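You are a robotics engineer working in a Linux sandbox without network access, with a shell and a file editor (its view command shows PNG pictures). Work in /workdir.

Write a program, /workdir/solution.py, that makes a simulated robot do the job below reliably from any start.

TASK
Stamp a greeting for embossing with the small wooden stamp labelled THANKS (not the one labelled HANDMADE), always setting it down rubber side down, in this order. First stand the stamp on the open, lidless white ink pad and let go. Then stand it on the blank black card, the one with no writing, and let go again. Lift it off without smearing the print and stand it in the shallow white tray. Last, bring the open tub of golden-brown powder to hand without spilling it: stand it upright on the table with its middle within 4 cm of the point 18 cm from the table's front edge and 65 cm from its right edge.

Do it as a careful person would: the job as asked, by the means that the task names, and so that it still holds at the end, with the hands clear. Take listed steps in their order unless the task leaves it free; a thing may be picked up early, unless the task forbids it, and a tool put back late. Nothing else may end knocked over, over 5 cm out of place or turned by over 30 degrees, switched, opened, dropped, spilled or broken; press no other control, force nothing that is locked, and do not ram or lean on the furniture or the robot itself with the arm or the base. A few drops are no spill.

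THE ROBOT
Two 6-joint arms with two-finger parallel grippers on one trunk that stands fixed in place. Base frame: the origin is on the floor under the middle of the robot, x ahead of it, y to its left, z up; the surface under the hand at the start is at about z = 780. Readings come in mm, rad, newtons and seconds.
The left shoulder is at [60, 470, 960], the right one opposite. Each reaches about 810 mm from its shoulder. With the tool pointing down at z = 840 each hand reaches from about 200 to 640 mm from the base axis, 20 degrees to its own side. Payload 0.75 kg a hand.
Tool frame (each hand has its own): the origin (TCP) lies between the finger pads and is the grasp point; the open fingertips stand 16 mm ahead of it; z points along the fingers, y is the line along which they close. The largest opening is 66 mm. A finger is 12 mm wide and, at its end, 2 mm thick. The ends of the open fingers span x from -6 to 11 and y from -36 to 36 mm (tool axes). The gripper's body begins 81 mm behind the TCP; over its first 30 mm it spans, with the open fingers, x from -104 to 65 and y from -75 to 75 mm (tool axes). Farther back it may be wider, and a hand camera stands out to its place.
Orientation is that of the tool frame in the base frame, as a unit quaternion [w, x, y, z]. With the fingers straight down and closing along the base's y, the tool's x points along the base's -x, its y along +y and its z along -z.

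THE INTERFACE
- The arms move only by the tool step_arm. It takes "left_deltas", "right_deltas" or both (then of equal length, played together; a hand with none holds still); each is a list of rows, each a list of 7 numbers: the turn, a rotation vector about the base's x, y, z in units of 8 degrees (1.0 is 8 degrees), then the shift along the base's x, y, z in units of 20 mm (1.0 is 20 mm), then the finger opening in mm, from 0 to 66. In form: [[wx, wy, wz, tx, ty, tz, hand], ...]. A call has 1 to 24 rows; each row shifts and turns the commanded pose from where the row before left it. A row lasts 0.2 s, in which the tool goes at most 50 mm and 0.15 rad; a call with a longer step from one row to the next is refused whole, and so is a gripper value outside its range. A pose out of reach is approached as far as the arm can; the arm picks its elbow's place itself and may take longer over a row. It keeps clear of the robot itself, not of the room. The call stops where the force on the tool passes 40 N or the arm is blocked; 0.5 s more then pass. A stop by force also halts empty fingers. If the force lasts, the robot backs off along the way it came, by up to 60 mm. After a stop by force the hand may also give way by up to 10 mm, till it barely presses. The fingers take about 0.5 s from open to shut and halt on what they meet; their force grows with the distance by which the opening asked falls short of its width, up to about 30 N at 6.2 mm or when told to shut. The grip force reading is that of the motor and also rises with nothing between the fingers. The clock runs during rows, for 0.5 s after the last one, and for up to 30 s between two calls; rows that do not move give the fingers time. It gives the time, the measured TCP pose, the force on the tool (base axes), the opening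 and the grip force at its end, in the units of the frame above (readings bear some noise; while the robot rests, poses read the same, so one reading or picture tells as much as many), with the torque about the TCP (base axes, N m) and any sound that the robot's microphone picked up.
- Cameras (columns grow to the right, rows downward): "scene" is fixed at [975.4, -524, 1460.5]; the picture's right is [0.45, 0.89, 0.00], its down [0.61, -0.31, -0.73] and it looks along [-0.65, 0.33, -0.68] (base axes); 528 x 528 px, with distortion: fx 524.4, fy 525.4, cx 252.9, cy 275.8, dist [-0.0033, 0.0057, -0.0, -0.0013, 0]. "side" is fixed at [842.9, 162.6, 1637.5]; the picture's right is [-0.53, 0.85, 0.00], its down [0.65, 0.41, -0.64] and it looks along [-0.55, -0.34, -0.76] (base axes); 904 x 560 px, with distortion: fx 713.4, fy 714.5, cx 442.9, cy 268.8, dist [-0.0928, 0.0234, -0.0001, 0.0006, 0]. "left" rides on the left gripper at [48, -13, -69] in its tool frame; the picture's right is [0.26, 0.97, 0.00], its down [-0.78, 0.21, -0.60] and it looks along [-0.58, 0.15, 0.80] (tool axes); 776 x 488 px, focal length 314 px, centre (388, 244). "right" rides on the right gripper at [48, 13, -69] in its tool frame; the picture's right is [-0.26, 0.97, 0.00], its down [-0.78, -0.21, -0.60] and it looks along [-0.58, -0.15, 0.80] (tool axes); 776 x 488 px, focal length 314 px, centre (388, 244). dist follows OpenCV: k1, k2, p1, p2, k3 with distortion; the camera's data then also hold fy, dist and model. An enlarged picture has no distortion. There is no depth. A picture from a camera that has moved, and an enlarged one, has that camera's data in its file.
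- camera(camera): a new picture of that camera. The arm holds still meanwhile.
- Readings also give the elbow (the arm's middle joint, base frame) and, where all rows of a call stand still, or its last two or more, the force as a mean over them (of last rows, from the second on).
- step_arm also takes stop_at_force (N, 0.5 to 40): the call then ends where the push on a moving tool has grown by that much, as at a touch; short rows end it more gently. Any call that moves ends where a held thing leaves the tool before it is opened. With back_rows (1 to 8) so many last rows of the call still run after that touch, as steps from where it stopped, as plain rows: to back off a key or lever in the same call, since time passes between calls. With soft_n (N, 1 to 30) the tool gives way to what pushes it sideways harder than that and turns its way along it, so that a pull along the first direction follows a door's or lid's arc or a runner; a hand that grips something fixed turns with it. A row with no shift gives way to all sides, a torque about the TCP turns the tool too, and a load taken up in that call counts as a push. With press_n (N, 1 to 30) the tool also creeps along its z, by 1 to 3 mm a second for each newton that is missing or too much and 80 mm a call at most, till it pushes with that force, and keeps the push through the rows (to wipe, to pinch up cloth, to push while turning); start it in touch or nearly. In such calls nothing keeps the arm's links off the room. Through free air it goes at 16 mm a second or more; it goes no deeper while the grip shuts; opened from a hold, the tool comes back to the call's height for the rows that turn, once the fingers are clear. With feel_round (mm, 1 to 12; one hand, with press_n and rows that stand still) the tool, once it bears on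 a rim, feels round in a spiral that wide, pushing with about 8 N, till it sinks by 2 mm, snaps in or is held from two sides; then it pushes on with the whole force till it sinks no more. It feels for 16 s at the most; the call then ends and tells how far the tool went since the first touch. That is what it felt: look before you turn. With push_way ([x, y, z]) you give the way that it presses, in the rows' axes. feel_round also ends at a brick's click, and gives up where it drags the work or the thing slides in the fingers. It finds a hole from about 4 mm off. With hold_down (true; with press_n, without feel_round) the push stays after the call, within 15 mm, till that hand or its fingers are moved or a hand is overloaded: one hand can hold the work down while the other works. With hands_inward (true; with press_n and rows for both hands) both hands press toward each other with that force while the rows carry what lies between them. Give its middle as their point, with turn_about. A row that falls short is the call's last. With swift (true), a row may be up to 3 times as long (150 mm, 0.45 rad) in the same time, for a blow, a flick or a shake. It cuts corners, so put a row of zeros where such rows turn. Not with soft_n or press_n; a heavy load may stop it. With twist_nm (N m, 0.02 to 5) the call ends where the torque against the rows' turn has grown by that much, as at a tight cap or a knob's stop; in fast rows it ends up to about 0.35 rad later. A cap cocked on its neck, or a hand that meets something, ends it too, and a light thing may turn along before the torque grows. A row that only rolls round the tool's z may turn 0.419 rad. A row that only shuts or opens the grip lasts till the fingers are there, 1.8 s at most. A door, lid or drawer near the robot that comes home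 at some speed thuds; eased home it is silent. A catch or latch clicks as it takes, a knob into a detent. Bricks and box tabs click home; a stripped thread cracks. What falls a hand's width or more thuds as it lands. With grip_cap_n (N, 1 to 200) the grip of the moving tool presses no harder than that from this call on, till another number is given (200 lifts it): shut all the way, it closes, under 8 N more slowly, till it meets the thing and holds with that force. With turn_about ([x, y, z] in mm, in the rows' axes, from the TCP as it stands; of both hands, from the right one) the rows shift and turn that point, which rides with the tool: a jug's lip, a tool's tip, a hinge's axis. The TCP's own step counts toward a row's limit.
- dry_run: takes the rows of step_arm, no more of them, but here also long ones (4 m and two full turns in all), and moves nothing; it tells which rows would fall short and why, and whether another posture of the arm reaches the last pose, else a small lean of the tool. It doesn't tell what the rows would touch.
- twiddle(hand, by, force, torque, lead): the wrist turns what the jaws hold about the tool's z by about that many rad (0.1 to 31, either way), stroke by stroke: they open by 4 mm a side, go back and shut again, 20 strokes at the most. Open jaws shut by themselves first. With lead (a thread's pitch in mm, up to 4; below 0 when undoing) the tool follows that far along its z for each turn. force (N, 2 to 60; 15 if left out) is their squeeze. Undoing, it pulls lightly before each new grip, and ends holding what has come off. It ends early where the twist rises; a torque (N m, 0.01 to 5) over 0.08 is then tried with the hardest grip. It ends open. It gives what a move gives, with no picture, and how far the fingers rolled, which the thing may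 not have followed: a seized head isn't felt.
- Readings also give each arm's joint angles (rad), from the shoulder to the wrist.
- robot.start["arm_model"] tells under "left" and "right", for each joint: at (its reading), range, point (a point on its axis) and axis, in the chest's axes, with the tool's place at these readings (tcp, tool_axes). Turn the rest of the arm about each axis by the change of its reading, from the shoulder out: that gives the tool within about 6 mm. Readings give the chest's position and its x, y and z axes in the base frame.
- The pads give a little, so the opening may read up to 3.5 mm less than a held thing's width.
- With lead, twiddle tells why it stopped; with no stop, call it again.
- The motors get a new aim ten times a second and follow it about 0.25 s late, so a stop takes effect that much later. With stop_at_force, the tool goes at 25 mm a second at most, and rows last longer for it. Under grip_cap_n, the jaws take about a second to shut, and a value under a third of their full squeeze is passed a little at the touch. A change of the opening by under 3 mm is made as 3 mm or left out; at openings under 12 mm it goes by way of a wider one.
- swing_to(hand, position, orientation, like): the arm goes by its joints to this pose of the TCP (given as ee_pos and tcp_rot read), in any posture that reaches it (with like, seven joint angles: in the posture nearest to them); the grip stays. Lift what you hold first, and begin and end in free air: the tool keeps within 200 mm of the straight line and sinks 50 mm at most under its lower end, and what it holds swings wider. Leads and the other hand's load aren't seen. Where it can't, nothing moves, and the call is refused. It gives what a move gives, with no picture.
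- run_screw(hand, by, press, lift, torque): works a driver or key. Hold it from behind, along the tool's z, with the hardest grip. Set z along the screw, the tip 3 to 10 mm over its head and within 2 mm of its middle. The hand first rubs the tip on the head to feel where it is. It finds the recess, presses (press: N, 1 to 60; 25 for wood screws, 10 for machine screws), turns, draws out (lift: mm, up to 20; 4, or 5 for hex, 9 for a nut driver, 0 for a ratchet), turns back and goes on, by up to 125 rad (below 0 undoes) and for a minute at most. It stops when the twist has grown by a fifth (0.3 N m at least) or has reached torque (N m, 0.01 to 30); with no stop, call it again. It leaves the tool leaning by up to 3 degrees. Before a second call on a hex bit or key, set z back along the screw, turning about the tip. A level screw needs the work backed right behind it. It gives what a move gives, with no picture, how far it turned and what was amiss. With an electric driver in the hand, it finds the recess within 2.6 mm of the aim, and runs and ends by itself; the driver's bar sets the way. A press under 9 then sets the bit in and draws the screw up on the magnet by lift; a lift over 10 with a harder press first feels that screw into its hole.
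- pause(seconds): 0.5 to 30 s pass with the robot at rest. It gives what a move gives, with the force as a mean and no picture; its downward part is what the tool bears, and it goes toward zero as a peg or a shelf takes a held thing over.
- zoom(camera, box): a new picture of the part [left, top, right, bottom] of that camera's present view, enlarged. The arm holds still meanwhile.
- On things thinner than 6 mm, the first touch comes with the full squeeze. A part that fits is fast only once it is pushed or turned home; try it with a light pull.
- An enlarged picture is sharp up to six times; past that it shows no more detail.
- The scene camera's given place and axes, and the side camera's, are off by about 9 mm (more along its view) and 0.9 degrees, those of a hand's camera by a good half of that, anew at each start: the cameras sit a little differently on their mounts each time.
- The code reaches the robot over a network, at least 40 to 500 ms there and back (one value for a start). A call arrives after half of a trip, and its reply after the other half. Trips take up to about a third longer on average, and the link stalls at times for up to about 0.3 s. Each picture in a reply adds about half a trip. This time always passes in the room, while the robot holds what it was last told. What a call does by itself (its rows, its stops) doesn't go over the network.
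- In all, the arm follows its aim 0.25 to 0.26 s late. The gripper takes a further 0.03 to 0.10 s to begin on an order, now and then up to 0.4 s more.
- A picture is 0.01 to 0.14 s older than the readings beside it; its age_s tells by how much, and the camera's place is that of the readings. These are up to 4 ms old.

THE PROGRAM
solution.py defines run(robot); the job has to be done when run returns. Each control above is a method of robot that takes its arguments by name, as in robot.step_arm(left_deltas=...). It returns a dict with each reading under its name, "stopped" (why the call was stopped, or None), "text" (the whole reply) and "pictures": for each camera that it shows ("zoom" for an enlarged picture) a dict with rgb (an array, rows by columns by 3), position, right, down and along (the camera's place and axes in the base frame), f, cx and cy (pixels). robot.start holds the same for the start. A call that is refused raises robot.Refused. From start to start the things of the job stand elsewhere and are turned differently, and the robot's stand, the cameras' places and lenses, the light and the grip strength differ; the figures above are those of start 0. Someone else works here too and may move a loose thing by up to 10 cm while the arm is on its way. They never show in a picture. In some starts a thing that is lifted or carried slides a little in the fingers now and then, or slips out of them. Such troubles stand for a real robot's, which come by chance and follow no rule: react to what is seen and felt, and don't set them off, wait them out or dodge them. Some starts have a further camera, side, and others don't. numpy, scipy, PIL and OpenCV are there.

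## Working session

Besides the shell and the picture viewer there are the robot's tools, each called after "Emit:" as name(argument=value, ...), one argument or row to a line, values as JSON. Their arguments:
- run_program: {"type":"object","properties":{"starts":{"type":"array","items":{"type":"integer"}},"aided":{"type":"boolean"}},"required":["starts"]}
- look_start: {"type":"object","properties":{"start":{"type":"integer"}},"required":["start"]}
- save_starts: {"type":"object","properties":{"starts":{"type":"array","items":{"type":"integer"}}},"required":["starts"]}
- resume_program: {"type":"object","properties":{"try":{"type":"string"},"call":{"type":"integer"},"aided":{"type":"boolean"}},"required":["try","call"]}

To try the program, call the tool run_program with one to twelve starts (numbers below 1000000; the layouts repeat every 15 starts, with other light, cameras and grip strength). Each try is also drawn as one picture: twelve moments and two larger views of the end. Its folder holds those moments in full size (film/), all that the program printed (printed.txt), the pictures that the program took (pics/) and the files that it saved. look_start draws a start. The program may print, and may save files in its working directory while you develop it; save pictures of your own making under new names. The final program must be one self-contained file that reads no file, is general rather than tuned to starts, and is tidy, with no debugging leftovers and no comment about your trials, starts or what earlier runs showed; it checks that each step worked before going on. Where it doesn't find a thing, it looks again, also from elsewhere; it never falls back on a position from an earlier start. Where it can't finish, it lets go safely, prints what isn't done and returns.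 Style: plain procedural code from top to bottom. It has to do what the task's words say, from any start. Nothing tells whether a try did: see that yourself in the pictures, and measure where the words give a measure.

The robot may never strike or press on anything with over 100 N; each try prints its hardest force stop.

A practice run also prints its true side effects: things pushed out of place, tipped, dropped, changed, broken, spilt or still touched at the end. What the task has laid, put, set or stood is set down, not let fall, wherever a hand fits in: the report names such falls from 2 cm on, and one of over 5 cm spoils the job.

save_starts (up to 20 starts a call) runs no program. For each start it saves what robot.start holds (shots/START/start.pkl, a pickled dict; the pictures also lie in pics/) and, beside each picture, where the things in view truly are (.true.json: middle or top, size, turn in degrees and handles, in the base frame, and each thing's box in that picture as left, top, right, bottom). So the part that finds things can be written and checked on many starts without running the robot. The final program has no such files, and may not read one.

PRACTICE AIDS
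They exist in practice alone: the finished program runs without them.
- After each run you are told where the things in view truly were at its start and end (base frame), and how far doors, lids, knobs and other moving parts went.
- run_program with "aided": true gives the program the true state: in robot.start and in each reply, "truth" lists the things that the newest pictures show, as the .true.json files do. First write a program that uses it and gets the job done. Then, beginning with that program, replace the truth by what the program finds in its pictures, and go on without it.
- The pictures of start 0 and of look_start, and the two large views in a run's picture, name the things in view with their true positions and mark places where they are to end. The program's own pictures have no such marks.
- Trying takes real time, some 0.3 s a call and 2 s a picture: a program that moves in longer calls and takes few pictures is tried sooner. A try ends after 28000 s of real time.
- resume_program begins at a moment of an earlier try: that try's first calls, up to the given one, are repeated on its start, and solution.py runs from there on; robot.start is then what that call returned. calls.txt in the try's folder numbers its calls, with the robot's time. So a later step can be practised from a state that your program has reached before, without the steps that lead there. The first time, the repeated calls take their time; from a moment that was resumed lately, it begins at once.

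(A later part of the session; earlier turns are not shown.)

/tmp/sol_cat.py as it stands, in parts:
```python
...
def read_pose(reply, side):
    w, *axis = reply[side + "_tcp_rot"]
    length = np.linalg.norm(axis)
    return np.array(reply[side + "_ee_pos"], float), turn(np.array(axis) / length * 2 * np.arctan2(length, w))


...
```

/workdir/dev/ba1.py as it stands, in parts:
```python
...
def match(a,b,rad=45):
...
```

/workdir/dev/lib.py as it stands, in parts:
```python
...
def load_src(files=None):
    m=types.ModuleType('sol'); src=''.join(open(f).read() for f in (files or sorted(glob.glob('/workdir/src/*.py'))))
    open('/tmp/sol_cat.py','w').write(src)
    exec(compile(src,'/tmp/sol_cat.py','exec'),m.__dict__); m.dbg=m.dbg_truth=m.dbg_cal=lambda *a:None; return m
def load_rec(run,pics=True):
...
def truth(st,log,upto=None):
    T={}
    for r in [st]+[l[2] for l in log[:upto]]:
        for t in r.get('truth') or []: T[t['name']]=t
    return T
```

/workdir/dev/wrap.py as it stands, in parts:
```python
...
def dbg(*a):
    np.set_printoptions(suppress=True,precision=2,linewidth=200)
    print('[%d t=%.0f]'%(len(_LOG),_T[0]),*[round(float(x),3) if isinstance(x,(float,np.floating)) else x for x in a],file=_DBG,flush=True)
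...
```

```bash
cd /workdir/dev && python3 var.py ../runs/017_* 2>&1 | cut -c1-260; python3 var.py ../runs/016_* 2>&1 | cut -c1-260
```

```text
VAR 3 mean 0.95 [0.0, 0.2, 0.5, 0.6, 0.8, 1.0, 1.0, 1.0, 1.1, 1.3, 1.3, 1.5, 1.8]
  1.8 8 223 r | 3.5s w27.7 F4 card  2.1 st -1, 0 hz  0 | 2.5s w27.7 F3 card  0.4 st  4,17 hz 18 | 1.4s w26.9 F30 card  0.0 st  1, 1 hz  1
  1.5 16 186 r | 3.2s w27.8 F4 card  1.5 st  2, 0 hz  0 | 2.4s w27.8 F5 card  0.0 st -5,18 hz 18 | 1.2s w26.9 F30 card  0.0 st -0, 1 hz  0
  1.3 8 293 r | 3.4s w27.7 F3 card  1.5 st -1, 0 hz  0 | 2.7s w27.7 F4 card  0.2 st  5,18 hz 18 | 1.4s w26.9 F30 card  0.0 st  2, 2 hz  2
  1.3 8 448 r | 3.5s w27.7 F4 card  1.3 st -2, 0 hz -0 | 2.6s w27.7 F4 card  0.0 st  5,18 hz 19 | 1.6s w26.9 F30 card  0.0 st  0, 1 hz  0
  1.1 8 601 l | 3.5s w27.7 F4 card  1.2 st  1,-1 hz  0 | 2.6s w27.7 F4 card  0.2 st  1,15 hz 14 | 1.6s w26.9 F30 card  0.0 st  0, 2 hz  2
VAR 4 mean 4.4 [0.2, 0.2, 0.4, 0.5, 0.9, 1.0, 1.0, 2.0, 2.0, 35.7]
  35.7 16 132 r | 3.1s w27.8 F4 card 21.9 st  2,-1 hz -2 | 2.6s w27.8 F5 card 13.8 st -6,20 hz 20 | 1.3s w26.9 F30 card  0.0 st  0, 0 hz  0
  2.0 8 183 r | 3.5s w27.7 F4 card  2.0 st -2,-1 hz -1 | 2.8s w27.7 F4 card  0.0 st  6,19 hz 21 | 0.9s w26.9 F30 card  0.0 st -2, 0 hz  0
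  2.0 8 327 r | 3.9s w27.7 F4 card  1.8 st -1,-1 hz -3 | 2.7s w27.7 F4 card  0.2 st  5,22 hz 22 | 1.5s w26.9 F31 card  0.0 st  0, 0 hz  0
  1.0 8 405 r | 2.9s w27.4 F3 card  1.0 st -1, 0 hz  2 | 2.5s w27.7 F4 card  0.0 st  5,19 hz 20 | 1.5s w26.9 F30 card  0.0 st  1, 1 hz  1
  1.0 8 256 r | 3.5s w27.7 F4 card  1.0 st -1, 0 hz -0 | 2.6s w27.7 F4 card  0.0 st  6,21 hz 22 | 1.4s w26.9 F31 card  0.0 st  0, 1 hz  1
VAR 0 mean 0.24 [0.0, 0.0, 0.0, 0.0, 0.0, 0.0, 0.0, 0.0, 0.0, 0.5, 1.1, 1.3]
  1.3 16 922 l | 2.8s w27.8 F4 card  1.3 st -1, 0 hz  2 | 1.8s w27.8 F4 card  0.0 st  1,17 hz 16 | 0.8s w26.9 F31 card  0.0 st  0, 0 hz  0
  1.1 16 474 r | 2.9s w27.8 F3 card  1.1 st  1, 0 hz  1 | 1.8s w27.8 F4 card  0.0 st -4,16 hz 17 | 1.2s w26.9 F30 card  0.0 st  0, 2 hz  2
  0.5 16 783 l | 2.9s w27.8 F4 card  0.5 st  3, 0 hz  1 | 1.8s w27.8 F4 card  0.0 st  1,18 hz 18 | 1.2s w26.9 F31 card  0.0 st  0, 1 hz  0
  0.0 16 219 r | 2.8s w27.8 F4 card  0.0 st  0, 0 hz  1 | 1.8s w27.8 F4 card  0.0 st -3,17 hz 17 | 0.8s w26.9 F31 card  0.0 st -1, 2 hz  2
  0.0 16 346 r | 2.9s w27.8 F4 card  0.0 st -1, 0 hz  2 | 1.7s w27.8 F4 card  0.0 st -4,18 hz 18 | 1.3s w26.9 F30 card  0.0 st  0, 2 hz  2
VAR 1 mean 0.79 [0.0, 0.0, 0.0, 0.2, 0.5, 0.8, 0.8, 1.1, 1.6, 1.8, 2.0]
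  2.0 16 259 r | 0.9s w33.9 F0 card  0.0 st  0, 0 hz  1 | 2.6s w27.8 F3 card  2.0 st -4,19 hz 20 | 1.0s w26.9 F30 card  0.0 st  0, 1 hz  1
  1.8 4 606 r | 1.2s w34.0 F0 card  0.0 st  0, 0 hz  1 | 2.8s w27.8 F4 card  1.8 st  4,16 hz 17 | 1.0s w27.0 F30 card  0.0 st  0, 1 hz  1
  1.6 4 127 r | 1.2s w33.8 F0 card  0.0 st  0, 0 hz  1 | 2.8s w27.8 F3 card  1.6 st -4,20 hz 20 | 1.0s w27.0 F31 card  0.0 st  0, 0 hz  0
  1.1 4 736 l | 1.2s w34.0 F0 card  0.0 st  0, 0 hz  3 | 2.7s w27.8 F3 card  1.1 st  2,18 hz 19 | 1.6s w27.0 F32 card  0.0 st  0, 0 hz  0
  0.8 16 134 r | 1.0s w33.9 F0 card  0.0 st  0, 0 hz  1 | 2.6s w27.8 F4 card  0.8 st -6,15 hz 16 | 1.3s w26.9 F30 card  0.0 st  0, 1 hz  1
VAR 2 mean 0.55 [0.0, 0.0, 0.0, 0.0, 0.0, 0.0, 0.0, 0.2, 0.5, 0.6, 2.1, 3.2]
  3.2 4 315 r | 2.5s w27.8 F3 card  3.2 st -3, 0 hz  1 | 2.1s w27.0 F32 card  0.0 st -5,17 hz 17
  2.1 4 166 r | 1.6s w27.8 F3 card  2.1 st -2, 0 hz  0 | 2.2s w27.0 F30 card  0.0 st -4,17 hz 18
  0.6 16 434 r | 2.1s w27.8 F3 card  0.6 st  0, 0 hz  2 | 1.9s w26.9 F30 card  0.0 st -4,17 hz 17
  0.5 16 570 l | 2.3s w27.8 F3 card  0.5 st  0, 0 hz  1 | 2.0s w26.9 F30 card  0.0 st  3,19 hz 18
  0.2 16 876 l | 2.4s w26.9 F31 card  0.2 st  1, 0 hz  3 | 2.0s w26.9 F31 card  0.0 st  1,14 hz 14
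```

```bash
cd /workdir/dev && python3 cardlog.py 017_start8 | cut -c1-170 | head -70; tail -5 ../runs/017_start8/printed.txt
```

```text
017_start8
  132 r open card [-0.75 -0.5 ] max 1.0 stamp [353. -67. 796.] [-1. -1. -2.] 0.0 tilt 1 0
  150 r shut card [0. 0.] max 0.0 stamp [352. -68. 794.] [0. 0. 0.] 0.0 tilt 0 0
  171 r open card [-0.75 -0.5 ] max 1.0 stamp [353. -68. 796.] [-1. -1. -2.] 1.0 tilt 1 0
  184 r shut card [ 0. -2.] max 2.0 stamp [352. -69. 794.] [ 0. -2. -1.] 0.0 tilt 0 0
  209 r open card [-0.5 -0.5] max 1.0 stamp [352. -68. 797.] [-2. -1. -3.] 0.0 tilt 2 0
  224 r shut card [ 0.5 -2. ] max 2.0 stamp [350. -69. 794.] [ 1. -1.  0.] 0.0 tilt 0 0
  225  card [-0.25  0.25] max 1.0 stamp [351. -70. 794.] [ 3.  4. 17.] 0.0 tilt 0 2
  244 r open card [-0.25 -0.25] max 1.0 stamp [351. -68. 797.] [-1.  0. -3.] 0.0 tilt 2 0
  257 r shut card [ 0. -1.] max 1.0 stamp [350. -68. 794.] [ 0. -1.  0.] 0.0 tilt 0 0
  276 r open card [-1.25  0.  ] max 2.0 stamp [353. -67. 797.] [-2. -1. -3.] 0.0 tilt 1 0
  294 r shut card [-0.75 -1.25] max 2.0 stamp [351. -68. 794.] [ 0. -1.  0.] 0.0 tilt 0 0
  295  card [0.25 0.  ] max 1.0 stamp [351. -69. 794.] [ 3.  5. 18.] 0.0 tilt 0 2
  315 r open card [-0.75 -0.25] max 1.0 stamp [351. -66. 798.] [-2. -1. -4.] 0.0 tilt 2 0
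  328 r shut card [ 0.   -1.75] max 2.0 stamp [349. -67. 794.] [ 0. -1. -1.] 0.0 tilt 0 0
  329  card [ 0.   -0.25] max 1.0 stamp [349. -68. 793.] [ 3.  5. 22.] 0.0 tilt 0 2
  359 r open card [-1.75  0.75] max 3.0 stamp [347. -79. 798.] [-2.  1. -4.] 2.0 tilt 1 0
  374 r shut card [-1.   -0.25] max 1.0 stamp [345. -78. 794.] [-1.  0.  0.] 0.0 tilt 0 0
  393 r open card [-1.   -0.25] max 2.0 stamp [352. -67. 797.] [-2.  0. -3.] 1.0 tilt 1 0
  406 r shut card [-1.   -0.25] max 1.0 stamp [350. -67. 794.] [-1.  0.  0.] 0.0 tilt 0 0
  435 r open card [-0.75 -1.  ] max 2.0 stamp [349. -74. 797.] [-1. -1. -3.] 3.0 tilt 2 0
  449 r shut card [-0.5  -1.25] max 2.0 stamp [348. -75. 794.] [-1. -2.  0.] 0.0 tilt 0 0
  470 r open card [-1.   -0.75] max 2.0 stamp [351. -67. 798.] [-2. -2. -4.] 3.0 tilt 2 0
  488 l shut card [ 0.   -0.25] max 1.0 stamp [349. -69. 794.] [0. 0. 0.] 0.0 tilt 0 0
  503 l open card [-0.25  0.5 ] max 1.0 stamp [351. -68. 796.] [-1.  1. -2.] 0.0 tilt 2 0
  536 l shut card [0.  0.5] max 1.0 stamp [350. -67. 794.] [1. 0. 0.] 0.0 tilt 0 0
  556 l open card [0.  0.5] max 1.0 stamp [351. -69. 797.] [ 0.  1. -3.] 0.0 tilt 1 0
  569 l shut card [-0.25  0.  ] max 1.0 stamp [351. -68. 794.] [0. 0. 0.] 0.0 tilt 0 0
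  587 l open card [-0.5  0.5] max 1.0 stamp [351. -71. 797.] [-1.  1. -3.] 0.0 tilt 1 0
  602 l shut card [0.75 1.  ] max 1.0 stamp [350. -70. 794.] [ 1.  1. -1.] 0.0 tilt 0 0
  603  card [-0.25  0.  ] max 1.0 stamp [351. -69. 793.] [ 2. -3. 15.] -1.0 tilt 0 1
  619 l open card [0. 0.] max 0.0 stamp [350. -69. 795.] [ 0.  1. -1.] 0.0 tilt 1 0
  636 l shut card [0.75 0.5 ] max 1.0 stamp [350. -68. 794.] [0. 0. 0.] 0.0 tilt 0 0
  656 l open card [0.5 0. ] max 1.0 stamp [353. -71. 797.] [ 1.  0. -3.] 0.0 tilt 0 0
  674 l shut card [0. 1.] max 1.0 stamp [354. -71. 794.] [0. 1. 0.] 0.0 tilt 0 0
  675  card [-0.25 -0.25] max 1.0 stamp [354. -70. 794.] [ 1. -4. 14.] 0.0 tilt 0 1
  691 l open card [0. 0.] max 0.0 stamp [350. -68. 794.] [0. 0. 0.] 0.0 tilt 1 0
  706 l shut card [0.5 0. ] max 1.0 stamp [350. -68. 794.] [ 0.  0. -1.] 0.0 tilt 0 0
  728 l open card [-0.5   0.75] max 1.0 stamp [350. -71. 796.] [ 0.  1. -2.] 1.0 tilt 1 0
  740 l shut card [-0.5   0.25] max 1.0 stamp [350. -70. 794.] [0. 0. 0.] -1.0 tilt 0 0
  765 l open card [-0.25  0.5 ] max 1.0 stamp [351. -72. 795.] [ 0.  1. -1.] 0.0 tilt 1 0
  778 l shut card [0. 0.] max 1.0 stamp [351. -71. 794.] [ 0. -1. -1.] 0.0 tilt 0 0
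  779  card [-0.25 -0.25] max 1.0 stamp [351. -72. 793.] [ 2. -3. 15.] 0.0 tilt 0 1
  801 l open card [0.   0.25] max 1.0 stamp [352. -71. 796.] [ 0.  0. -2.] 0.0 tilt 1 0
  813 l shut card [0.   0.25] max 1.0 stamp [352. -71. 794.] [0. 0. 0.] 1.0 tilt 0 0
  837 l open card [0.   0.75] max 1.0 stamp [353. -70. 797.] [-1.  1. -3.] 0.0 tilt 1 0
Not done: stand the stamp on the ink pad; stand it on the black card; stand it in the tray; fetch the tub.
```

```bash
cd /workdir/dev && python3 cardlog.py 017_start16 | cut -c1-170 | head -30; cat tr.py; ls ../runs/017_start16; sed -n '/^\[1[0-4][0-9] /p' ../runs/017_start16/dbg.txt | cut -c1-200
```

```text
017_start16
  118 r open card [-0.5  0. ] max 1.0 stamp [349. -16. 797.] [-2.  0. -3.] 0.0 tilt 1 0
  133  card [ -9. -20.] max 98.0 stamp [348. -16. 794.] [-1. -2. -1.] 0.0 tilt 0 0
  134  card [ -6.25 -12.25] max 14.0 stamp [347. -18. 793.] [ 2.  6. 20.] 0.0 tilt 0 2
  155 r open card [ 0.  -0.5] max 1.0 stamp [339. -53. 797.] [ 0. -1. -3.] 1.0 tilt 1 0
  187  card [-1.5   0.25] max 2.0 stamp [339. -54. 794.] [-2.  0.  0.] -1.0 tilt 0 0
  189 r shut card [0. 0.] max 0.0 stamp [341. -49. 812.] [0. 1. 1.] 0.0 tilt 2 2
  206 r open card [ 0.   -0.25] max 1.0 stamp [352. -17. 797.] [ 0.  0. -4.] 0.0 tilt 0 0
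  221  card [-7.25 -5.  ] max 10.0 stamp [352. -17. 793.] [-1.  0.  0.] 0.0 tilt 0 0
  222  card [-0.5  -0.25] max 1.0 stamp [351. -17. 793.] [3. 3. 8.] 0.0 tilt 0 1
  260 r open card [-0.25 -0.5 ] max 1.0 stamp [331. -58. 795.] [ 0. -2. -1.] 0.0 tilt 2 0
  278  card [ 0.   -0.25] max 1.0 stamp [331. -60. 794.] [0. 0. 0.] 0.0 tilt 0 0
  299  card [-1.   -0.25] max 1.0 stamp [331. -60. 794.] [-1.  1.  0.] 0.0 tilt 0 0
  301 r shut card [0. 0.] max 0.0 stamp [333. -55. 812.] [1. 0. 2.] -1.0 tilt 2 2
  320 r open card [ 0.25 -1.5 ] max 2.0 stamp [350. -18. 795.] [-1.  0. -2.] 1.0 tilt 1 1
  333  card [-0.25  0.  ] max 1.0 stamp [349. -18. 793.] [-1.  0.  1.] 0.0 tilt 1 1
  334  card [0.25 0.  ] max 1.0 stamp [348. -18. 794.] [ 4.  5. 19.] 0.0 tilt 1 2
  353 r open card [-0.5  0.5] max 1.0 stamp [352. -18. 795.] [ 0.  0. -2.] 0.0 tilt 1 1
  365  card [ 0.5  -0.25] max 1.0 stamp [352. -18. 793.] [2. 1. 1.] 0.0 tilt 1 0
  384 r open card [-0.5  0. ] max 1.0 stamp [349. -17. 796.] [ 0.  0. -3.] 0.0 tilt 1 1
  399  card [0.   1.25] max 2.0 stamp [349. -17. 793.] [0. 1. 0.] 0.0 tilt 1 1
  415 r open card [-0.5  0.5] max 1.0 stamp [351. -18. 797.] [ 0.  0. -4.] -1.0 tilt 1 1
  429  card [ 0.25 -1.  ] max 1.0 stamp [351. -18. 793.] [ 0. -1.  1.] 0.0 tilt 1 1
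  446 r open card [-0.5 -0.5] max 1.0 stamp [349. -17. 794.] [-1. -1. -1.] 0.0 tilt 1 1
  461  card [ -2.  -12.5] max 15.0 stamp [348. -18. 793.] [ 0. -1.  0.] 0.0 tilt 1 0
  462  card [ 0.5 -0.5] max 1.0 stamp [348. -19. 793.] [ 4.  5. 22.] 0.0 tilt 0 2
  500 r open card [ 0.   -0.25] max 1.0 stamp [324. -73. 796.] [ 0. -1. -2.] 0.0 tilt 1 0
  523  card [-1.    0.25] max 1.0 stamp [324. -74. 794.] [-1.  0.  0.] 0.0 tilt 0 0
  525 r shut card [0. 0.] max 0.0 stamp [326. -69. 812.] [0. 1. 1.] 1.0 tilt 2 2
  540 r open card [ 0.25 -0.25] max 1.0 stamp [351. -17. 795.] [-1.  0. -2.] 0.0 tilt 2 1
# tr.py run from to : per call hand pose and true stamp / card
import sys; from lib import *
S=load_src()
st,log=load_rec('/workdir/runs/'+sys.argv[1],pics=False)
names=sys.argv[4:] or ['thanks wood stamp','blank black card']
for i in range(int(sys.argv[2]),min(int(sys.argv[3]),len(log)+1)):
    n,k,r=log[i-1]
    T={t['name']:t for t in r.get('truth') or []}
    tr=' '.join('%s%s y%s t%s'%(nm.split()[-1],[int(x) for x in T[nm]['centre']],T[nm].get('yaw',''),T[nm].get('tilt','')) for nm in names if nm in T)
    if n=='step_arm':
        side='left' if 'left_deltas' in k else 'right'; rows=np.array(k[side+'_deltas'])
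        p=S.read_pose(r,side)
        print(i,'%.0f'%r['time'],side[0],len(rows),'cmd',(rows[:,3:6].sum(0)*20).round(),'g',rows[-1,6].round(1),'pos',p[0],'w',r[side+'_gripper_width'],'Fz',r[side+'_wrist_force'][2],tr)
    else: print(i,n,tr)
cal.pkl
calls.txt
dbg.txt
film
film.png
pics
printed.txt
rec.pkl
solution.py
[101 t=167] label 0.959 [351.   -22.21 835.17] 163.182 0.386
[101 t=167] slid [-0.38  0.07 -0.3 ] [0.08 0.19 0.03] 26.9
[101 t=167] still card 0.999 0.484
[103 t=169] label 0.959 [351.28 -16.9  818.62] 162.853 0.336
[103 t=169] slid [-0.07  0.01 -0.05] [-0.06  0.03  0.03] 26.9
[103 t=169] ease 12.096 [ 1.28  3.1  12.22] 0.336
[105 t=170] label 0.958 [350.3  -17.22 814.83] 162.798 0.305
[105 t=170] slid [-0.08  0.01 -0.07] [-0.02  0.04  0.01] 26.9
[105 t=170] ease 8.28 [0.3  2.78 8.43] 0.305
[107 t=171] label 0.957 [350.13 -17.23 812.85] 162.846 0.349
[107 t=171] slid [ 0.04 -0.    0.03] [ 0.03 -0.02 -0.01] 26.9
[107 t=171] ease 6.285 [0.13 2.77 6.45] 0.349
[109 t=172] label 0.958 [349.92 -17.42 810.63] 162.778 0.43
[109 t=172] slid [-0. -0.  0.] [ 0.03 -0.   -0.01] 26.9
[109 t=172] ease 4.013 [-0.08  2.58  4.23] 0.43
[111 t=173] label 0.96 [350.   -17.51 809.95] 162.745 0.498
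[111 t=173] slid [-0.04 -0.   -0.03] [ 0.03  0.03 -0.01] 26.9
[111 t=173] ease 3.312 [0.   2.49 3.55] 0.498
[113 t=174] label 0.959 [350.09 -17.3  809.97] 162.765 0.464
[113 t=174] slid [0.02 0.01 0.02] [-0.05 -0.02  0.02] 26.9
[113 t=174] ease 3.34 [0.09 2.7  3.57] 0.464
[115 t=175] label 0.958 [350.05 -17.21 809.93] 162.785 0.442
[115 t=175] slid [-0.05  0.01 -0.04] [0.01 0.03 0.01] 26.9
[115 t=175] ease 3.312 [0.05 2.79 3.53] 0.442
[117 t=176] label 0.958 [350.07 -16.85 809.72] 162.827 0.432
[117 t=176] slid [ 0.03 -0.01  0.02] [ 0.03 -0.01 -0.01] 26.9
[117 t=176] ease 3.106 [0.07 3.15 3.32] 0.432
[117 t=176] # delivered True TRUE [349.0, -16.0, 797.0] 163.0 1
[121 t=181] label 0.99 [349.32 -17.1  805.48] 162.942 0.467
[121 t=181] CYCLE 1 right 22.0 0.774
[124 t=183] label 0.989 [348.76 -16.81 805.63] 162.957 0.387
[124 t=183] centre [ 1.19  2.69 59.76] 0.155
[126 t=185] label 0.984 [348.41 -16.62 806.86] 162.933 0.161
[126 t=185] centre [-1.08  1.06 21.3 ] 0.015
[128 t=187] label 0.972 [348.02 -16.8  807.14] 163.036 0.383
[128 t=187] centre [1.01 0.94 2.25] 0.175
[130 t=188] label 0.975 [348.22 -16.83 807.02] 163.032 0.269
[130 t=188] centre [ 1.83 -1.82  2.88] -0.05
[132 t=189] label 0.97 [348.03 -16.77 807.15] 162.998 0.316
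[132 t=189] centre [ 1.05 -0.24  0.63] 0.022
[132 t=189] slack 0
[132 t=192] MOVED blank black card [349.0, -20.0, 780.0] None [340.0, -40.0, 780.0] None
[133 t=192] light 27.8
[133 t=195] MOVED blank black card [340.0, -40.0, 780.0] None [334.0, -52.0, 780.0] None
[135 t=196] VAR 4
[135 t=196] # grasped 26.9 TRUE [349.0, -12.0, 813.0] 163.0 2
[136 t=196] label 0.944 [350.   -13.77 826.01] 162.782 2.249
[136 t=196] slid [-0.46  0.83  1.44] [-0.07 -0.12 -0.02] 26.9
[139 t=199] label 0.945 [349.28 -19.6  835.16] 163.058 0.256
[139 t=199] slid [ 0.14 -0.03  0.09] [-0.02 -0.08  0.04] 26.9
[139 t=199] still card 0.215 0.51
[142 t=203] find card 0.972 0.593 [338.  -54.  780.4] 77.0
[143 t=203] label 0.969 [356.67 -11.32 885.4 ] -163.056 12.268
[143 t=203] slid [ 0.3  -0.05  0.18] [ 0.05 -0.02 -0.13] 26.9
[148 t=213] label 0.961 [337.22 -53.05 835.26] 106.664 0.587
[148 t=213] slid [-0.06  0.04 -0.04] [ 0.22 -0.03 -0.13] 26.9
[148 t=213] still card 0.995 0.48
```

```bash
cd /workdir/dev && python3 - <<'E'
from lib import *
st,log=load_rec('/workdir/runs/017_start8',pics=False)
T=truth(st,log)
for k,v in T.items(): print(k,{a:b for a,b in v.items() if a not in('name','box')})
E
ls /workdir /workdir/runs/017_start8/film; head -20 /workdir/runs/017_start8/calls.txt | cut -c1-200
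```

```text
thanks wood stamp {'centre': [352.0, -69.0, 794.0], 'size': [50.0, 28.0, 26.0], 'yaw': -67.0, 'tilt': 0, 'foot_top_z': [781.0, 807.0]}
clear ink pad {'centre': [291.0, -173.0, 787.0], 'size': [98.0, 68.0, 15.0], 'yaw': -12.0, 'tilt': 0, 'foot_top_z': [780.0, 795.0]}
blank black card {'centre': [338.0, -76.0, 780.0], 'corners': [[378.0, -111.0, 780.0], [363.0, -30.0, 780.0], [298.0, -42.0, 780.0], [313.0, -123.0, 780.0]], 'top_z': 780.0, 'own_corners': [[298.0, -42.0, 780.0], [313.0, -123.0, 780.0], [378.0, -111.0, 780.0], [363.0, -30.0, 780.0]], 'lies_open': 1.0}
powder catch tray {'centre': [379.0, 168.0, 791.0], 'size': [189.0, 140.0, 21.0], 'yaw': 86.0, 'tilt': 0, 'foot_top_z': [780.0, 801.0]}
champagne powder tub {'centre': [659.0, -328.0, 807.0], 'size': [77.0, 110.0, 42.0], 'yaw': -93.0, 'tilt': 0, 'foot_top_z': [786.0, 828.0]}
table front strip {'top': [325.0, -200.0, 780.0], 'size': [1400.0, 240.0], 'yaw': -90.0}
big dandelion stamp {'centre': [579.0, 19.0, 788.0], 'size': [23.0, 52.0, 3.0], 'yaw': -90.0, 'tilt': 0, 'foot_top_z': [787.0, 790.0]}
love stamp {'centre': [568.0, 77.0, 788.0], 'size': [34.0, 23.0, 3.0], 'yaw': -90.0, 'tilt': 0, 'foot_top_z': [787.0, 790.0]}
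second dandelion stamp {'centre': [580.0, 38.0, 788.0], 'size': [33.0, 57.0, 3.0], 'yaw': -90.0, 'tilt': 0, 'foot_top_z': [787.0, 790.0]}
right clip {'centre': [656.0, -381.0, 816.0], 'handles': [[655.0, -386.0, 814.0]], 'moves': 'turns', 'axis': [1.0, -0.06, 0.0], 'pivot': [656.0, -370.0, 816.0], 'now': 96.0, 'shut_open': [0.0, 95.0]}
powder spoon {'centre': [500.0, -585.0, 787.0], 'size': [140.0, 29.0, 14.0], 'yaw': 82.0, 'tilt': 0, 'foot_top_z': [780.0, 794.0], 'handles': [[497.0, -604.0, 787.0]]}
clear stamp sheet {'centre': [608.0, 67.0, 786.0], 'size': [102.0, 152.0, 1.0], 'yaw': -66.0, 'tilt': 0, 'foot_top_z': [786.0, 787.0]}
left clip {'centre': [662.0, -277.0, 822.0], 'handles': [[662.0, -272.0, 824.0]], 'moves': 'turns', 'axis': [-1.0, 0.06, 0.0], 'pivot': [661.0, -287.0, 816.0], 'now': 62.0, 'shut_open': [0.0, 95.0]}
wish stamp {'centre': [626.0, 101.0, 788.0], 'size': [39.0, 25.0, 3.0], 'yaw': -90.0, 'tilt': 0, 'foot_top_z': [787.0, 790.0]}
sage ink lid {'centre': [620.0, 185.0, 793.0], 'size': [98.0, 68.0, 14.0], 'yaw': -85.0, 'tilt': 0, 'foot_top_z': [786.0, 800.0]}
sage ink pad {'centre': [620.0, 185.0, 787.0], 'size': [98.0, 68.0, 15.0], 'yaw': -85.0, 'tilt': 0, 'foot_top_z': [780.0, 795.0]}
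kraft gift tag {'centre': [510.0, 415.0, 780.0], 'corners': [[536.0, 375.0, 780.0], [520.0, 458.0, 780.0], [494.0, 456.0, 780.0], [490.0, 371.0, 780.0]], 'top_z': 780.0, 'own_corners': [[485.0, 441.0, 780.0], [490.0, 371.0, 780.0], [536.0, 375.0, 780.0], [531.0, 444.0, 780.0]], 'lies_open': 1.0}
white gift tag {'centre': [510.0, 525.0, 780.0], 'corners': [[527.0, 566.0, 780.0], [500.0, 568.0, 780.0], [484.0, 485.0, 780.0], [529.0, 481.0, 780.0]], 'top_z': 780.0, 'own_corners': [[490.0, 555.0, 780.0], [484.0, 485.0, 780.0], [529.0, 481.0, 780.0], [535.0, 551.0, 780.0]], 'lies_open': 1.0}
blank cream card {'centre': [515.0, 300.0, 780.0], 'corners': [[551.0, 342.0, 780.0], [485.0, 347.0, 780.0], [479.0, 257.0, 780.0], [545.0, 253.0, 780.0]], 'top_z': 780.0, 'own_corners': [[485.0, 347.0, 780.0], [479.0, 257.0, 780.0], [545.0, 253.0, 780.0], [551.0, 342.0, 780.0]], 'lies_open': 1.0}
handmade wood stamp {'centre': [610.0, 500.0, 793.0], 'size': [50.0, 28.0, 26.0], 'yaw': -98.0, 'tilt': 0, 'foot_top_z': [780.0, 806.0]}
coral ink lid {'centre': [620.0, 300.0, 793.0], 'size': [98.0, 68.0, 14.0], 'yaw': -94.0, 'tilt': 0, 'foot_top_z': [786.0, 800.0]}
coral ink pad {'centre': [620.0, 300.0, 787.0], 'size': [98.0, 68.0, 15.0], 'yaw': -94.0, 'tilt': 0, 'foot_top_z': [780.0, 795.0]}
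pencil {'centre': [672.0, 460.0, 784.0], 'size': [172.0, 8.0, 8.0], 'yaw': -84.0, 'tilt': 0, 'foot_top_z': [780.0, 788.0]}
heat tool {'centre': [575.0, -701.0, 805.0], 'size': [242.0, 42.0, 49.0], 'yaw': -82.0, 'tilt': 0, 'foot_top_z': [780.0, 829.0]}
fine brush {'centre': [485.0, -760.0, 785.0], 'size': [225.0, 9.0, 10.0], 'yaw': -88.0, 'tilt': 0, 'foot_top_z': [780.0, 790.0]}
long acrylic block {'centre': [685.0, -690.0, 789.0], 'size': [80.0, 36.0, 12.0], 'yaw': -87.0, 'tilt': 0, 'foot_top_z': [783.0, 795.0]}
clear ink lid {'centre': [700.0, -580.0, 787.0], 'size': [98.0, 68.0, 14.0], 'yaw': -90.0, 'tilt': 0, 'foot_top_z': [780.0, 794.0]}
heat tool switch {'centre': [575.0, -704.0, 835.0], 'moves': 'slides', 'axis': [-0.14, 0.99, 0.0], 'now': 0.0, 'shut_open': [0.0, 8.0]}
birthday stamp {'centre': [685.0, -690.0, 781.0], 'size': [62.0, 21.0, 3.0], 'yaw': 93.0, 'tilt': 180, 'foot_top_z': [780.0, 783.0]}
black ink lid {'centre': [795.0, -585.0, 793.0], 'size': [98.0, 68.0, 14.0], 'yaw': -93.0, 'tilt': 0, 'foot_top_z': [786.0, 800.0]}
flower mug sticker {'centre': [692.0, -32.0, 788.0], 'size': [56.0, 54.0, 1.0], 'yaw': -90.0, 'tilt': 1, 'foot_top_z': [787.0, 789.0]}
black birthday card {'centre': [781.0, -180.0, 786.0], 'corners': [[830.0, -198.0, 786.0], [787.0, -128.0, 786.0], [731.0, -162.0, 786.0], [774.0, -232.0, 786.0]], 'top_z': 786.0, 'own_corners': [[731.0, -162.0, 786.0], [774.0, -232.0, 786.0], [830.0, -198.0, 786.0], [787.0, -128.0, 786.0]], 'lies_open': 1.0}
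green dandelion panel {'centre': [721.0, -19.0, 787.0], 'corners': [[780.0, -53.0, 787.0], [775.0, 24.0, 787.0], [661.0, 15.0, 787.0], [667.0, -62.0, 787.0]], 'top_z': 787.0, 'own_corners': [[661.0, 15.0, 787.0], [667.0, -62.0, 787.0], [780.0, -53.0, 787.0], [775.0, 24.0, 787.0]], 'lies_open': 1.0}
dandelion seed stamp {'centre': [568.0, 6.0, 788.0], 'size': [11.0, 21.0, 3.0], 'yaw': -90.0, 'tilt': 0, 'foot_top_z': [787.0, 790.0]}
thank you stamp {'centre': [550.0, 69.0, 788.0], 'size': [34.0, 23.0, 3.0], 'yaw': -90.0, 'tilt': 0, 'foot_top_z': [787.0, 790.0]}
puffball stamp {'centre': [633.0, 32.0, 788.0], 'size': [17.0, 19.0, 3.0], 'yaw': -90.0, 'tilt': 0, 'foot_top_z': [787.0, 790.0]}
hello stamp {'centre': [589.0, 91.0, 788.0], 'size': [24.0, 18.0, 3.0], 'yaw': -90.0, 'tilt': 0, 'foot_top_z': [787.0, 790.0]}
small word stamp {'centre': [615.0, 25.0, 788.0], 'size': [15.0, 11.0, 3.0], 'yaw': -90.0, 'tilt': 0, 'foot_top_z': [787.0, 790.0]}
tiny bud stamp {'centre': [651.0, 35.0, 788.0], 'size': [9.0, 8.0, 3.0], 'yaw': -90.0, 'tilt': 0, 'foot_top_z': [787.0, 790.0]}
floral paper panel {'centre': [719.0, -17.0, 787.0], 'corners': [[791.0, -59.0, 787.0], [779.0, 40.0, 787.0], [647.0, 24.0, 786.0], [659.0, -75.0, 786.0]], 'top_z': 787.0, 'own_corners': [[647.0, 24.0, 786.0], [659.0, -75.0, 786.0], [791.0, -59.0, 787.0], [779.0, 40.0, 787.0]], 'lies_open': 1.0}
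/workdir:
dev
m2.py
mont.py
pics
runs
shots
solution.py
src
src_v1
src_v2
start0
summ.py

/workdir/runs/017_start8/film:
00_0s.png
01_37s.png
02_62s.png
03_131s.png
04_183s.png
05_258s.png
06_319s.png
07_440s.png
08_605s.png
09_788s.png
10_876s.png
11_1008s.png
1 4.1 s step_arm
2 5.0 s step_arm
3 7.3 s step_arm
4 7.6 s camera
5 10.2 s step_arm
6 10.4 s camera
7 12.9 s step_arm
8 13.1 s camera
9 15.9 s step_arm
10 16.2 s camera
11 20.6 s step_arm
12 20.8 s camera
13 23.5 s step_arm
14 23.7 s camera
15 26.1 s step_arm
16 26.3 s camera
17 28.8 s step_arm
18 29.0 s camera
19 31.1 s step_arm
20 31.3 s camera
```

```bash
cd /workdir/dev && cat var2.py; python3 - <<'E'
import sys,re; from lib import *
S=load_src()
for run in ['016_start16','016_start4']:
    st,log=load_rec('/workdir/runs/'+run,pics=False)
    for l in open('/workdir/runs/'+run+'/dbg.txt'):
        m=re.match(r'\[(\d+) t=\d+\] slack (\d+)',l)
        if not m: continue
        e,n=int(m[1]),int(m[2])
        side="left" if "left_deltas" in log[e][1] else "right"
        i0=e-n-2
        while log[i0][0]!='step_arm': i0-=1
        seq=[log[i0][2]]+[log[i][2] for i in range(e-n-1,e+1)]
        p=[S.read_pose(r,side) for r in seq]
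        q=np.array([r[side+'_joint angles'] for r in seq])
        d=[(x[0]-p[0][0]) for x in p]
        print(run[9:],e,side[0],'n',n+1,'dz',np.array([x[2] for x in d[1:]]).round(1)[[0,-3,-2,-1]] if n>1 else np.array([x[2] for x in d[1:]]).round(1),'tool',(p[0][1].T@d[-1]).round(1),'dq',((q[-2]-q[0])*1000).round().astype(int))
E
```

```text
import sys,re; from lib import *
from types import SimpleNamespace as NS
S=load_src()
for run in sys.argv[2:]:
    run=run.rstrip('/').split('/')[-1]
    st,log=load_rec('/workdir/runs/'+run,pics=False); arms={s:S.new_arm(NS(start=st),s) for s in('right','left')}
    for a,(o,m,w) in zip(arms.values(),pickle.load(open('/workdir/runs/'+run+'/cal.pkl','rb'))): a.offsets=o
    for l in open('/workdir/runs/'+run+'/dbg.txt'):
        m=re.match(r'\[(\d+) t=\d+\] label \S+ \[(.*)\] (\S+) (\S+)',l)
        if m: lab=(np.array([float(x) for x in m[2].split()]),S.about_z(float(m[3])*S.DEG))
        m=re.match(r'\[(\d+) t=\d+\] centre \[(.*)\]',l)
        if m: cen=float(m[2].split()[1])
        m=re.match(r'\[(\d+) t=\d+\] light',l)
        if m: e=int(m[1])-1
        m=re.match(r'\[(\d+) t=\d+\] VAR (\d+)',l)
        if not m or m[2] not in sys.argv[1]: continue
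        side='left' if 'left_deltas' in log[e][1] else 'right'; a=arms[side]
        T0,T1,T2=[truth(st,log,e+i) for i in range(3)]
        if np.hypot(*np.subtract(T0['thanks wood stamp']['centre'],T0['blank black card']['centre'])[:2])>25: continue
        cor=lambda T:np.array([v for k,v in T['blank black card'].items() if 'corner' in k][0]).mean(0)
        i0=e-1 if side+'_ee_pos' in log[e-1][2] else e-2
        h0,h1=[S.true_pose(a,S.joints(a,S.read_pose(log[i][2],side))) for i in (i0,e)]
        t0,t1=[S.placed(S.compose(S.inverse(lab),h),S.TIP) for h in (h0,h1)]
        ds=np.subtract(T1['thanks wood stamp']['centre'],T0['thanks wood stamp']['centre'])
        print('V'+m[2],run[9:],e,side[0],'centred %4.1f'%cen,'tip before',t0.round(1),'after',t1.round(1),'stamp',(ds@lab[1]).round(1)[:2],'yaw',T1['thanks wood stamp']['yaw']-T0['thanks wood stamp']['yaw'],'card',((cor(T1)-cor(T0))@lab[1]).round(1)[:2],'in lift',((cor(T2)-cor(T1))@lab[1]).round(1)[:2])
16 134 r n 5 dz [0.8 3.4 4.9 6.2] tool [-1.5  3.6 -6. ] dq [ 2 -4  0 -9 -3  5  7]
16 173 r n 6 dz [-0.1  3.   7.4  7.8] tool [-2.7  2.8 -7.4] dq [  0 -10   0  -5  -2   2   7]
16 219 r n 5 dz [-0.2  1.6  4.5  5.2] tool [ 1.5  0.9 -4.9] dq [ 0 -8  0  2  2  0  4]
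16 259 r n 3 dz [-1.   0.1 -0.1  0.5] tool [-0.4 -0.9 -0.4] dq [ 0 -4  0  5  0 -5  2]
16 302 r n 5 dz [1.  2.  3.5 4.5] tool [-1.6  0.7 -4.2] dq [-2 -5  0 -2  4  0  2]
16 346 r n 4 dz [0.1 1.6 2.9 4.7] tool [-1.2  1.4 -4.5] dq [ 0 -5  0  0  0 -3  0]
16 389 r n 5 dz [0.2 0.4 1.5 1.9] tool [-1.3  0.7 -1.4] dq [ 0 -4  0  2 -2 -5 -2]
16 434 r n 3 dz [1.  1.5 3.  4.6] tool [-2.   1.4 -4.3] dq [ 0 -4  0 -4  1  2  0]
16 474 r n 3 dz [0.1 0.4 1.5 2.7] tool [-1.2  0.3 -2.4] dq [ 0 -5  0  2  0 -2  0]
16 531 l n 5 dz [-0.1  0.7  3.8  5.1] tool [-2.9 -1.3 -4.2] dq [ 0 -7  0  0  7  2 -5]
16 570 l n 5 dz [0.1 0.2 2.2 3.1] tool [-2.1  0.1 -2.4] dq [ 0 -5  0  0  3  2 -3]
16 636 l n 5 dz [0.9 1.8 4.  4.9] tool [-3.  -1.  -4.1] dq [ 0 -6  0 -6 -2  8  0]
16 676 l n 5 dz [2.8 3.8 3.3 3.6] tool [-0.8 -1.4 -3.7] dq [ 0 -4  0 -6  2  4 -2]
16 739 l n 5 dz [1.  1.4 3.7 4.8] tool [-0.6  0.1 -4.8] dq [-2 -9  0  5  4 -2 -2]
16 783 l n 5 dz [1.8 2.7 4.5 5.9] tool [ 4.  -2.4 -4.9] dq [ 0 -5  0 -7 -2  3 -4]
16 837 l n 6 dz [0.  2.6 5.3 6.8] tool [-2.6  1.3 -6.4] dq [ 0 -8  0 -4  1  5  2]
16 876 l n 5 dz [ 0.  -0.2  1.2  3.8] tool [-0.9  0.6 -3.7] dq [-2 -4  0  3  4  4 -6]
16 922 l n 3 dz [0.1 0.2 1.1 2.9] tool [ 1.  -0.1 -2.7] dq [ 0 -4  0  1 -2  0 -1]
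4 127 r n 4 dz [1.6 2.2 2.7 3.5] tool [ 0.4  2.  -3.5] dq [ 0 -4  0 -6 -5  4  0]
4 166 r n 3 dz [0.5 0.4 3.  3.4] tool [-2.5 -2.  -2.6] dq [ 2 -5  0  0  2 -7  2]
4 211 r n 4 dz [0.3 1.  2.1 4.7] tool [-2.8  0.1 -3.9] dq [ 0 -4  0 -1  5  5 -6]
4 264 r n 5 dz [1.3 4.4 4.9 5.4] tool [ 1.8  1.6 -5.4] dq [  0  -4   0 -12  -2  11   0]
4 315 r n 6 dz [0.4 3.1 8.  9. ] tool [-5.4 -3.6 -7.2] dq [  0 -10   0  -9   0   6  -2]
4 359 r n 4 dz [1.3 3.  4.1 5.8] tool [-2.4 -1.5 -5.8] dq [  0  -4   0 -10  -2   5   0]
4 393 r n 4 dz [-0.3  0.3  4.   4.5] tool [-1.7 -0.6 -4.5] dq [ 0 -5  0 -3  4  1 -5]
4 430 r n 5 dz [-0.3  1.5  4.8  4.7] tool [ 0.2  1.1 -4.8] dq [ 0 -5  0 -4  4  2  0]
4 467 r n 4 dz [0.  0.9 1.7 3.1] tool [-2.1  0.8 -2.3] dq [ 0 -4  0 -1  2  0 -4]
4 537 r n 6 dz [0.2 1.8 6.5 7.1] tool [-2.8  1.4 -6.8] dq [ 0 -8  0 -4  0  0  2]
4 569 r n 5 dz [-0.4  1.6  3.4  5.8] tool [-1.8  1.6 -5.8] dq [ 0 -7  0  2  1 -8  0]
4 606 r n 5 dz [0.5 1.2 3.7 5.1] tool [-4.1  2.3 -4.2] dq [ 0 -4  0 -3 -3 -7  4]
4 640 r n 6 dz [0.2 2.5 6.5 7.4] tool [-1.6  0.1 -7.2] dq [ -1 -11   0  -1   0   5   2]
4 672 r n 4 dz [-0.4 -0.3  1.7  4.5] tool [-0.8  0.8 -4.5] dq [ 0 -4  0  0  3  0  4]
4 736 l n 11 dz [-0.6 -0.1  0.2  2.8] tool [-0.8  0.3 -2.8] dq [-2 -5  0  6  0  4 -5]
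4 781 l n 5 dz [0.5 1.4 5.9 6.2] tool [-4.7 -0.6 -4.2] dq [ 0 -7  0  2  0 -5  0]
4 811 l n 6 dz [0.2 1.5 4.3 7.2] tool [-5.5 -0.5 -4.8] dq [ -2  -7   0   1   9   2 -13]
```

```bash
cd /workdir && printf 'def run(robot):\n    print("nothing")\n' > solution.py
```

```text
(no output)
```

Emit:
resume_program(
  try="017_start8",
  call=332,
  aided=true,
)

```text
start 8: the program ran to its end; ended at 428 s after 0 calls; force stops 0; side effects: thanks wood stamp is still touched; picture: runs/018_start8/film.png
truly, at the start (base frame, mm): thanks wood stamp middle [373.0, -288.0, 793.0], turned -44.0 degrees; clear ink pad middle [288.0, -182.0, 787.0], turned -13.0 degrees; blank black card middle [350.0, -70.0, 780.0], its own corners [[315.0, -31.0, 780.0], [319.0, -113.0, 780.0], [385.0, -109.0, 780.0], [381.0, -27.0, 780.0]], 100% lying open; powder catch tray middle [379.0, 168.0, 791.0], turned 86.0 degrees; champagne powder tub middle [659.0, -328.0, 807.0], turned -93.0 degrees; table front strip top [325.0, -200.0, 780.0], turned -90.0 degrees; big dandelion stamp middle [579.0, 19.0, 788.0], turned -90.0 degrees; love stamp middle [568.0, 77.0, 788.0], turned -90.0 degrees; second dandelion stamp middle [580.0, 38.0, 788.0], turned -90.0 degrees; right clip middle [656.0, -381.0, 816.0], turned to 96.0 degrees (shut 0.0, open 95.0); powder spoon middle [500.0, -585.0, 787.0], turned 82.0 degrees; clear stamp sheet middle [608.0, 67.0, 786.0], turned -66.0 degrees; left clip middle [662.0, -277.0, 822.0], turned to 62.0 degrees (shut 0.0, open 95.0); wish stamp middle [626.0, 101.0, 788.0], turned -90.0 degrees; sage ink lid middle [620.0, 185.0, 793.0], turned -85.0 degrees; sage ink pad middle [620.0, 185.0, 787.0], turned -85.0 degrees
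truly, at the end (base frame, mm): thanks wood stamp middle [352.0, -63.0, 820.0], turned -6.0 degrees; clear ink pad middle [291.0, -173.0, 787.0], turned -12.0 degrees; blank black card middle [345.0, -80.0, 780.0], its own corners [[309.0, -42.0, 780.0], [316.0, -124.0, 780.0], [382.0, -118.0, 780.0], [375.0, -36.0, 780.0]], 100% lying open; powder catch tray middle [379.0, 168.0, 791.0], turned 86.0 degrees; champagne powder tub middle [659.0, -328.0, 807.0], turned -93.0 degrees; table front strip top [325.0, -200.0, 780.0], turned -90.0 degrees; big dandelion stamp middle [579.0, 19.0, 788.0], turned -90.0 degrees; love stamp middle [568.0, 77.0, 788.0], turned -90.0 degrees; second dandelion stamp middle [580.0, 38.0, 788.0], turned -90.0 degrees; clear stamp sheet middle [608.0, 67.0, 786.0], turned -66.0 degrees; kraft gift tag middle [510.0, 415.0, 780.0], its own corners [[485.0, 441.0, 780.0], [490.0, 371.0, 780.0], [536.0, 375.0, 780.0], [531.0, 444.0, 780.0]], 100% lying open; wish stamp middle [626.0, 101.0, 788.0], turned -90.0 degrees; white gift tag middle [510.0, 525.0, 780.0], its own corners [[490.0, 555.0, 780.0], [484.0, 485.0, 780.0], [529.0, 481.0, 780.0], [535.0, 551.0, 780.0]], 100% lying open; blank cream card middle [515.0, 300.0, 780.0], its own corners [[485.0, 347.0, 780.0], [479.0, 257.0, 780.0], [545.0, 253.0, 780.0], [551.0, 342.0, 780.0]], 100% lying open; flower mug sticker middle [692.0, -32.0, 788.0], turned -90.0 degrees; sage ink lid middle [620.0, 185.0, 793.0], turned -85.0 degrees
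truly, parts that move: right clip turns from 0 (shut) to 95 (open) degrees: 96 at the start, 96 to 96 on the way, 96 at the end; left clip turns from 0 (shut) to 95 (open) degrees: 62 at the start, 62 to 62 on the way, 62 at the end
nothing
```

Emit:
resume_program(
  try="017_start8",
  call=580,
  aided=true,
)

```text
start 8: the program ran to its end; ended at 717 s after 0 calls; force stops 0; side effects: harm booked: smeared (blank black card, law emboss: 0.0 to 0.834); thanks wood stamp is still touched; picture: runs/019_start8/film.png
truly, at the start (base frame, mm): thanks wood stamp middle [373.0, -288.0, 793.0], turned -44.0 degrees; clear ink pad middle [288.0, -182.0, 787.0], turned -13.0 degrees; blank black card middle [350.0, -70.0, 780.0], its own corners [[315.0, -31.0, 780.0], [319.0, -113.0, 780.0], [385.0, -109.0, 780.0], [381.0, -27.0, 780.0]], 100% lying open; powder catch tray middle [379.0, 168.0, 791.0], turned 86.0 degrees; champagne powder tub middle [659.0, -328.0, 807.0], turned -93.0 degrees; table front strip top [325.0, -200.0, 780.0], turned -90.0 degrees; big dandelion stamp middle [579.0, 19.0, 788.0], turned -90.0 degrees; love stamp middle [568.0, 77.0, 788.0], turned -90.0 degrees; second dandelion stamp middle [580.0, 38.0, 788.0], turned -90.0 degrees; right clip middle [656.0, -381.0, 816.0], turned to 96.0 degrees (shut 0.0, open 95.0); powder spoon middle [500.0, -585.0, 787.0], turned 82.0 degrees; clear stamp sheet middle [608.0, 67.0, 786.0], turned -66.0 degrees; left clip middle [662.0, -277.0, 822.0], turned to 62.0 degrees (shut 0.0, open 95.0); wish stamp middle [626.0, 101.0, 788.0], turned -90.0 degrees; sage ink lid middle [620.0, 185.0, 793.0], turned -85.0 degrees; sage ink pad middle [620.0, 185.0,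 787.0], turned -85.0 degrees
truly, at the end (base frame, mm): thanks wood stamp middle [351.0, -69.0, 801.0], turned -65.0 degrees; clear ink pad middle [291.0, -173.0, 787.0], turned -12.0 degrees; blank black card middle [359.0, -89.0, 780.0], its own corners [[351.0, -37.0, 780.0], [310.0, -108.0, 780.0], [367.0, -141.0, 780.0], [408.0, -70.0, 780.0]], 100% lying open; powder catch tray middle [379.0, 168.0, 791.0], turned 86.0 degrees; champagne powder tub middle [659.0, -328.0, 807.0], turned -93.0 degrees; table front strip top [325.0, -200.0, 780.0], turned -90.0 degrees; big dandelion stamp middle [579.0, 19.0, 788.0], turned -90.0 degrees; love stamp middle [568.0, 77.0, 788.0], turned -90.0 degrees; second dandelion stamp middle [580.0, 38.0, 788.0], turned -90.0 degrees; clear stamp sheet middle [608.0, 67.0, 786.0], turned -66.0 degrees; powder spoon middle [500.0, -585.0, 787.0], turned 82.0 degrees; wish stamp middle [626.0, 101.0, 788.0], turned -90.0 degrees; flower mug sticker middle [692.0, -32.0, 788.0], turned -90.0 degrees; sage ink lid middle [620.0, 185.0, 793.0], turned -85.0 degrees; sage ink pad middle [620.0, 185.0, 787.0], turned -85.0 degrees; floral paper panel middle [719.0, -17.0, 787.0], its own corners [[647.0, 24.0, 786.0], [659.0, -75.0, 786.0], [791.0, -59.0, 787.0], [779.0, 40.0, 787.0]], 100% lying open
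truly, parts that move: right clip turns from 0 (shut) to 95 (open) degrees: 96 at the start, 96 to 96 on the way, 96 at the end; left clip turns from 0 (shut) to 95 (open) degrees: 62 at the start, 62 to 62 on the way, 62 at the end
nothing
```

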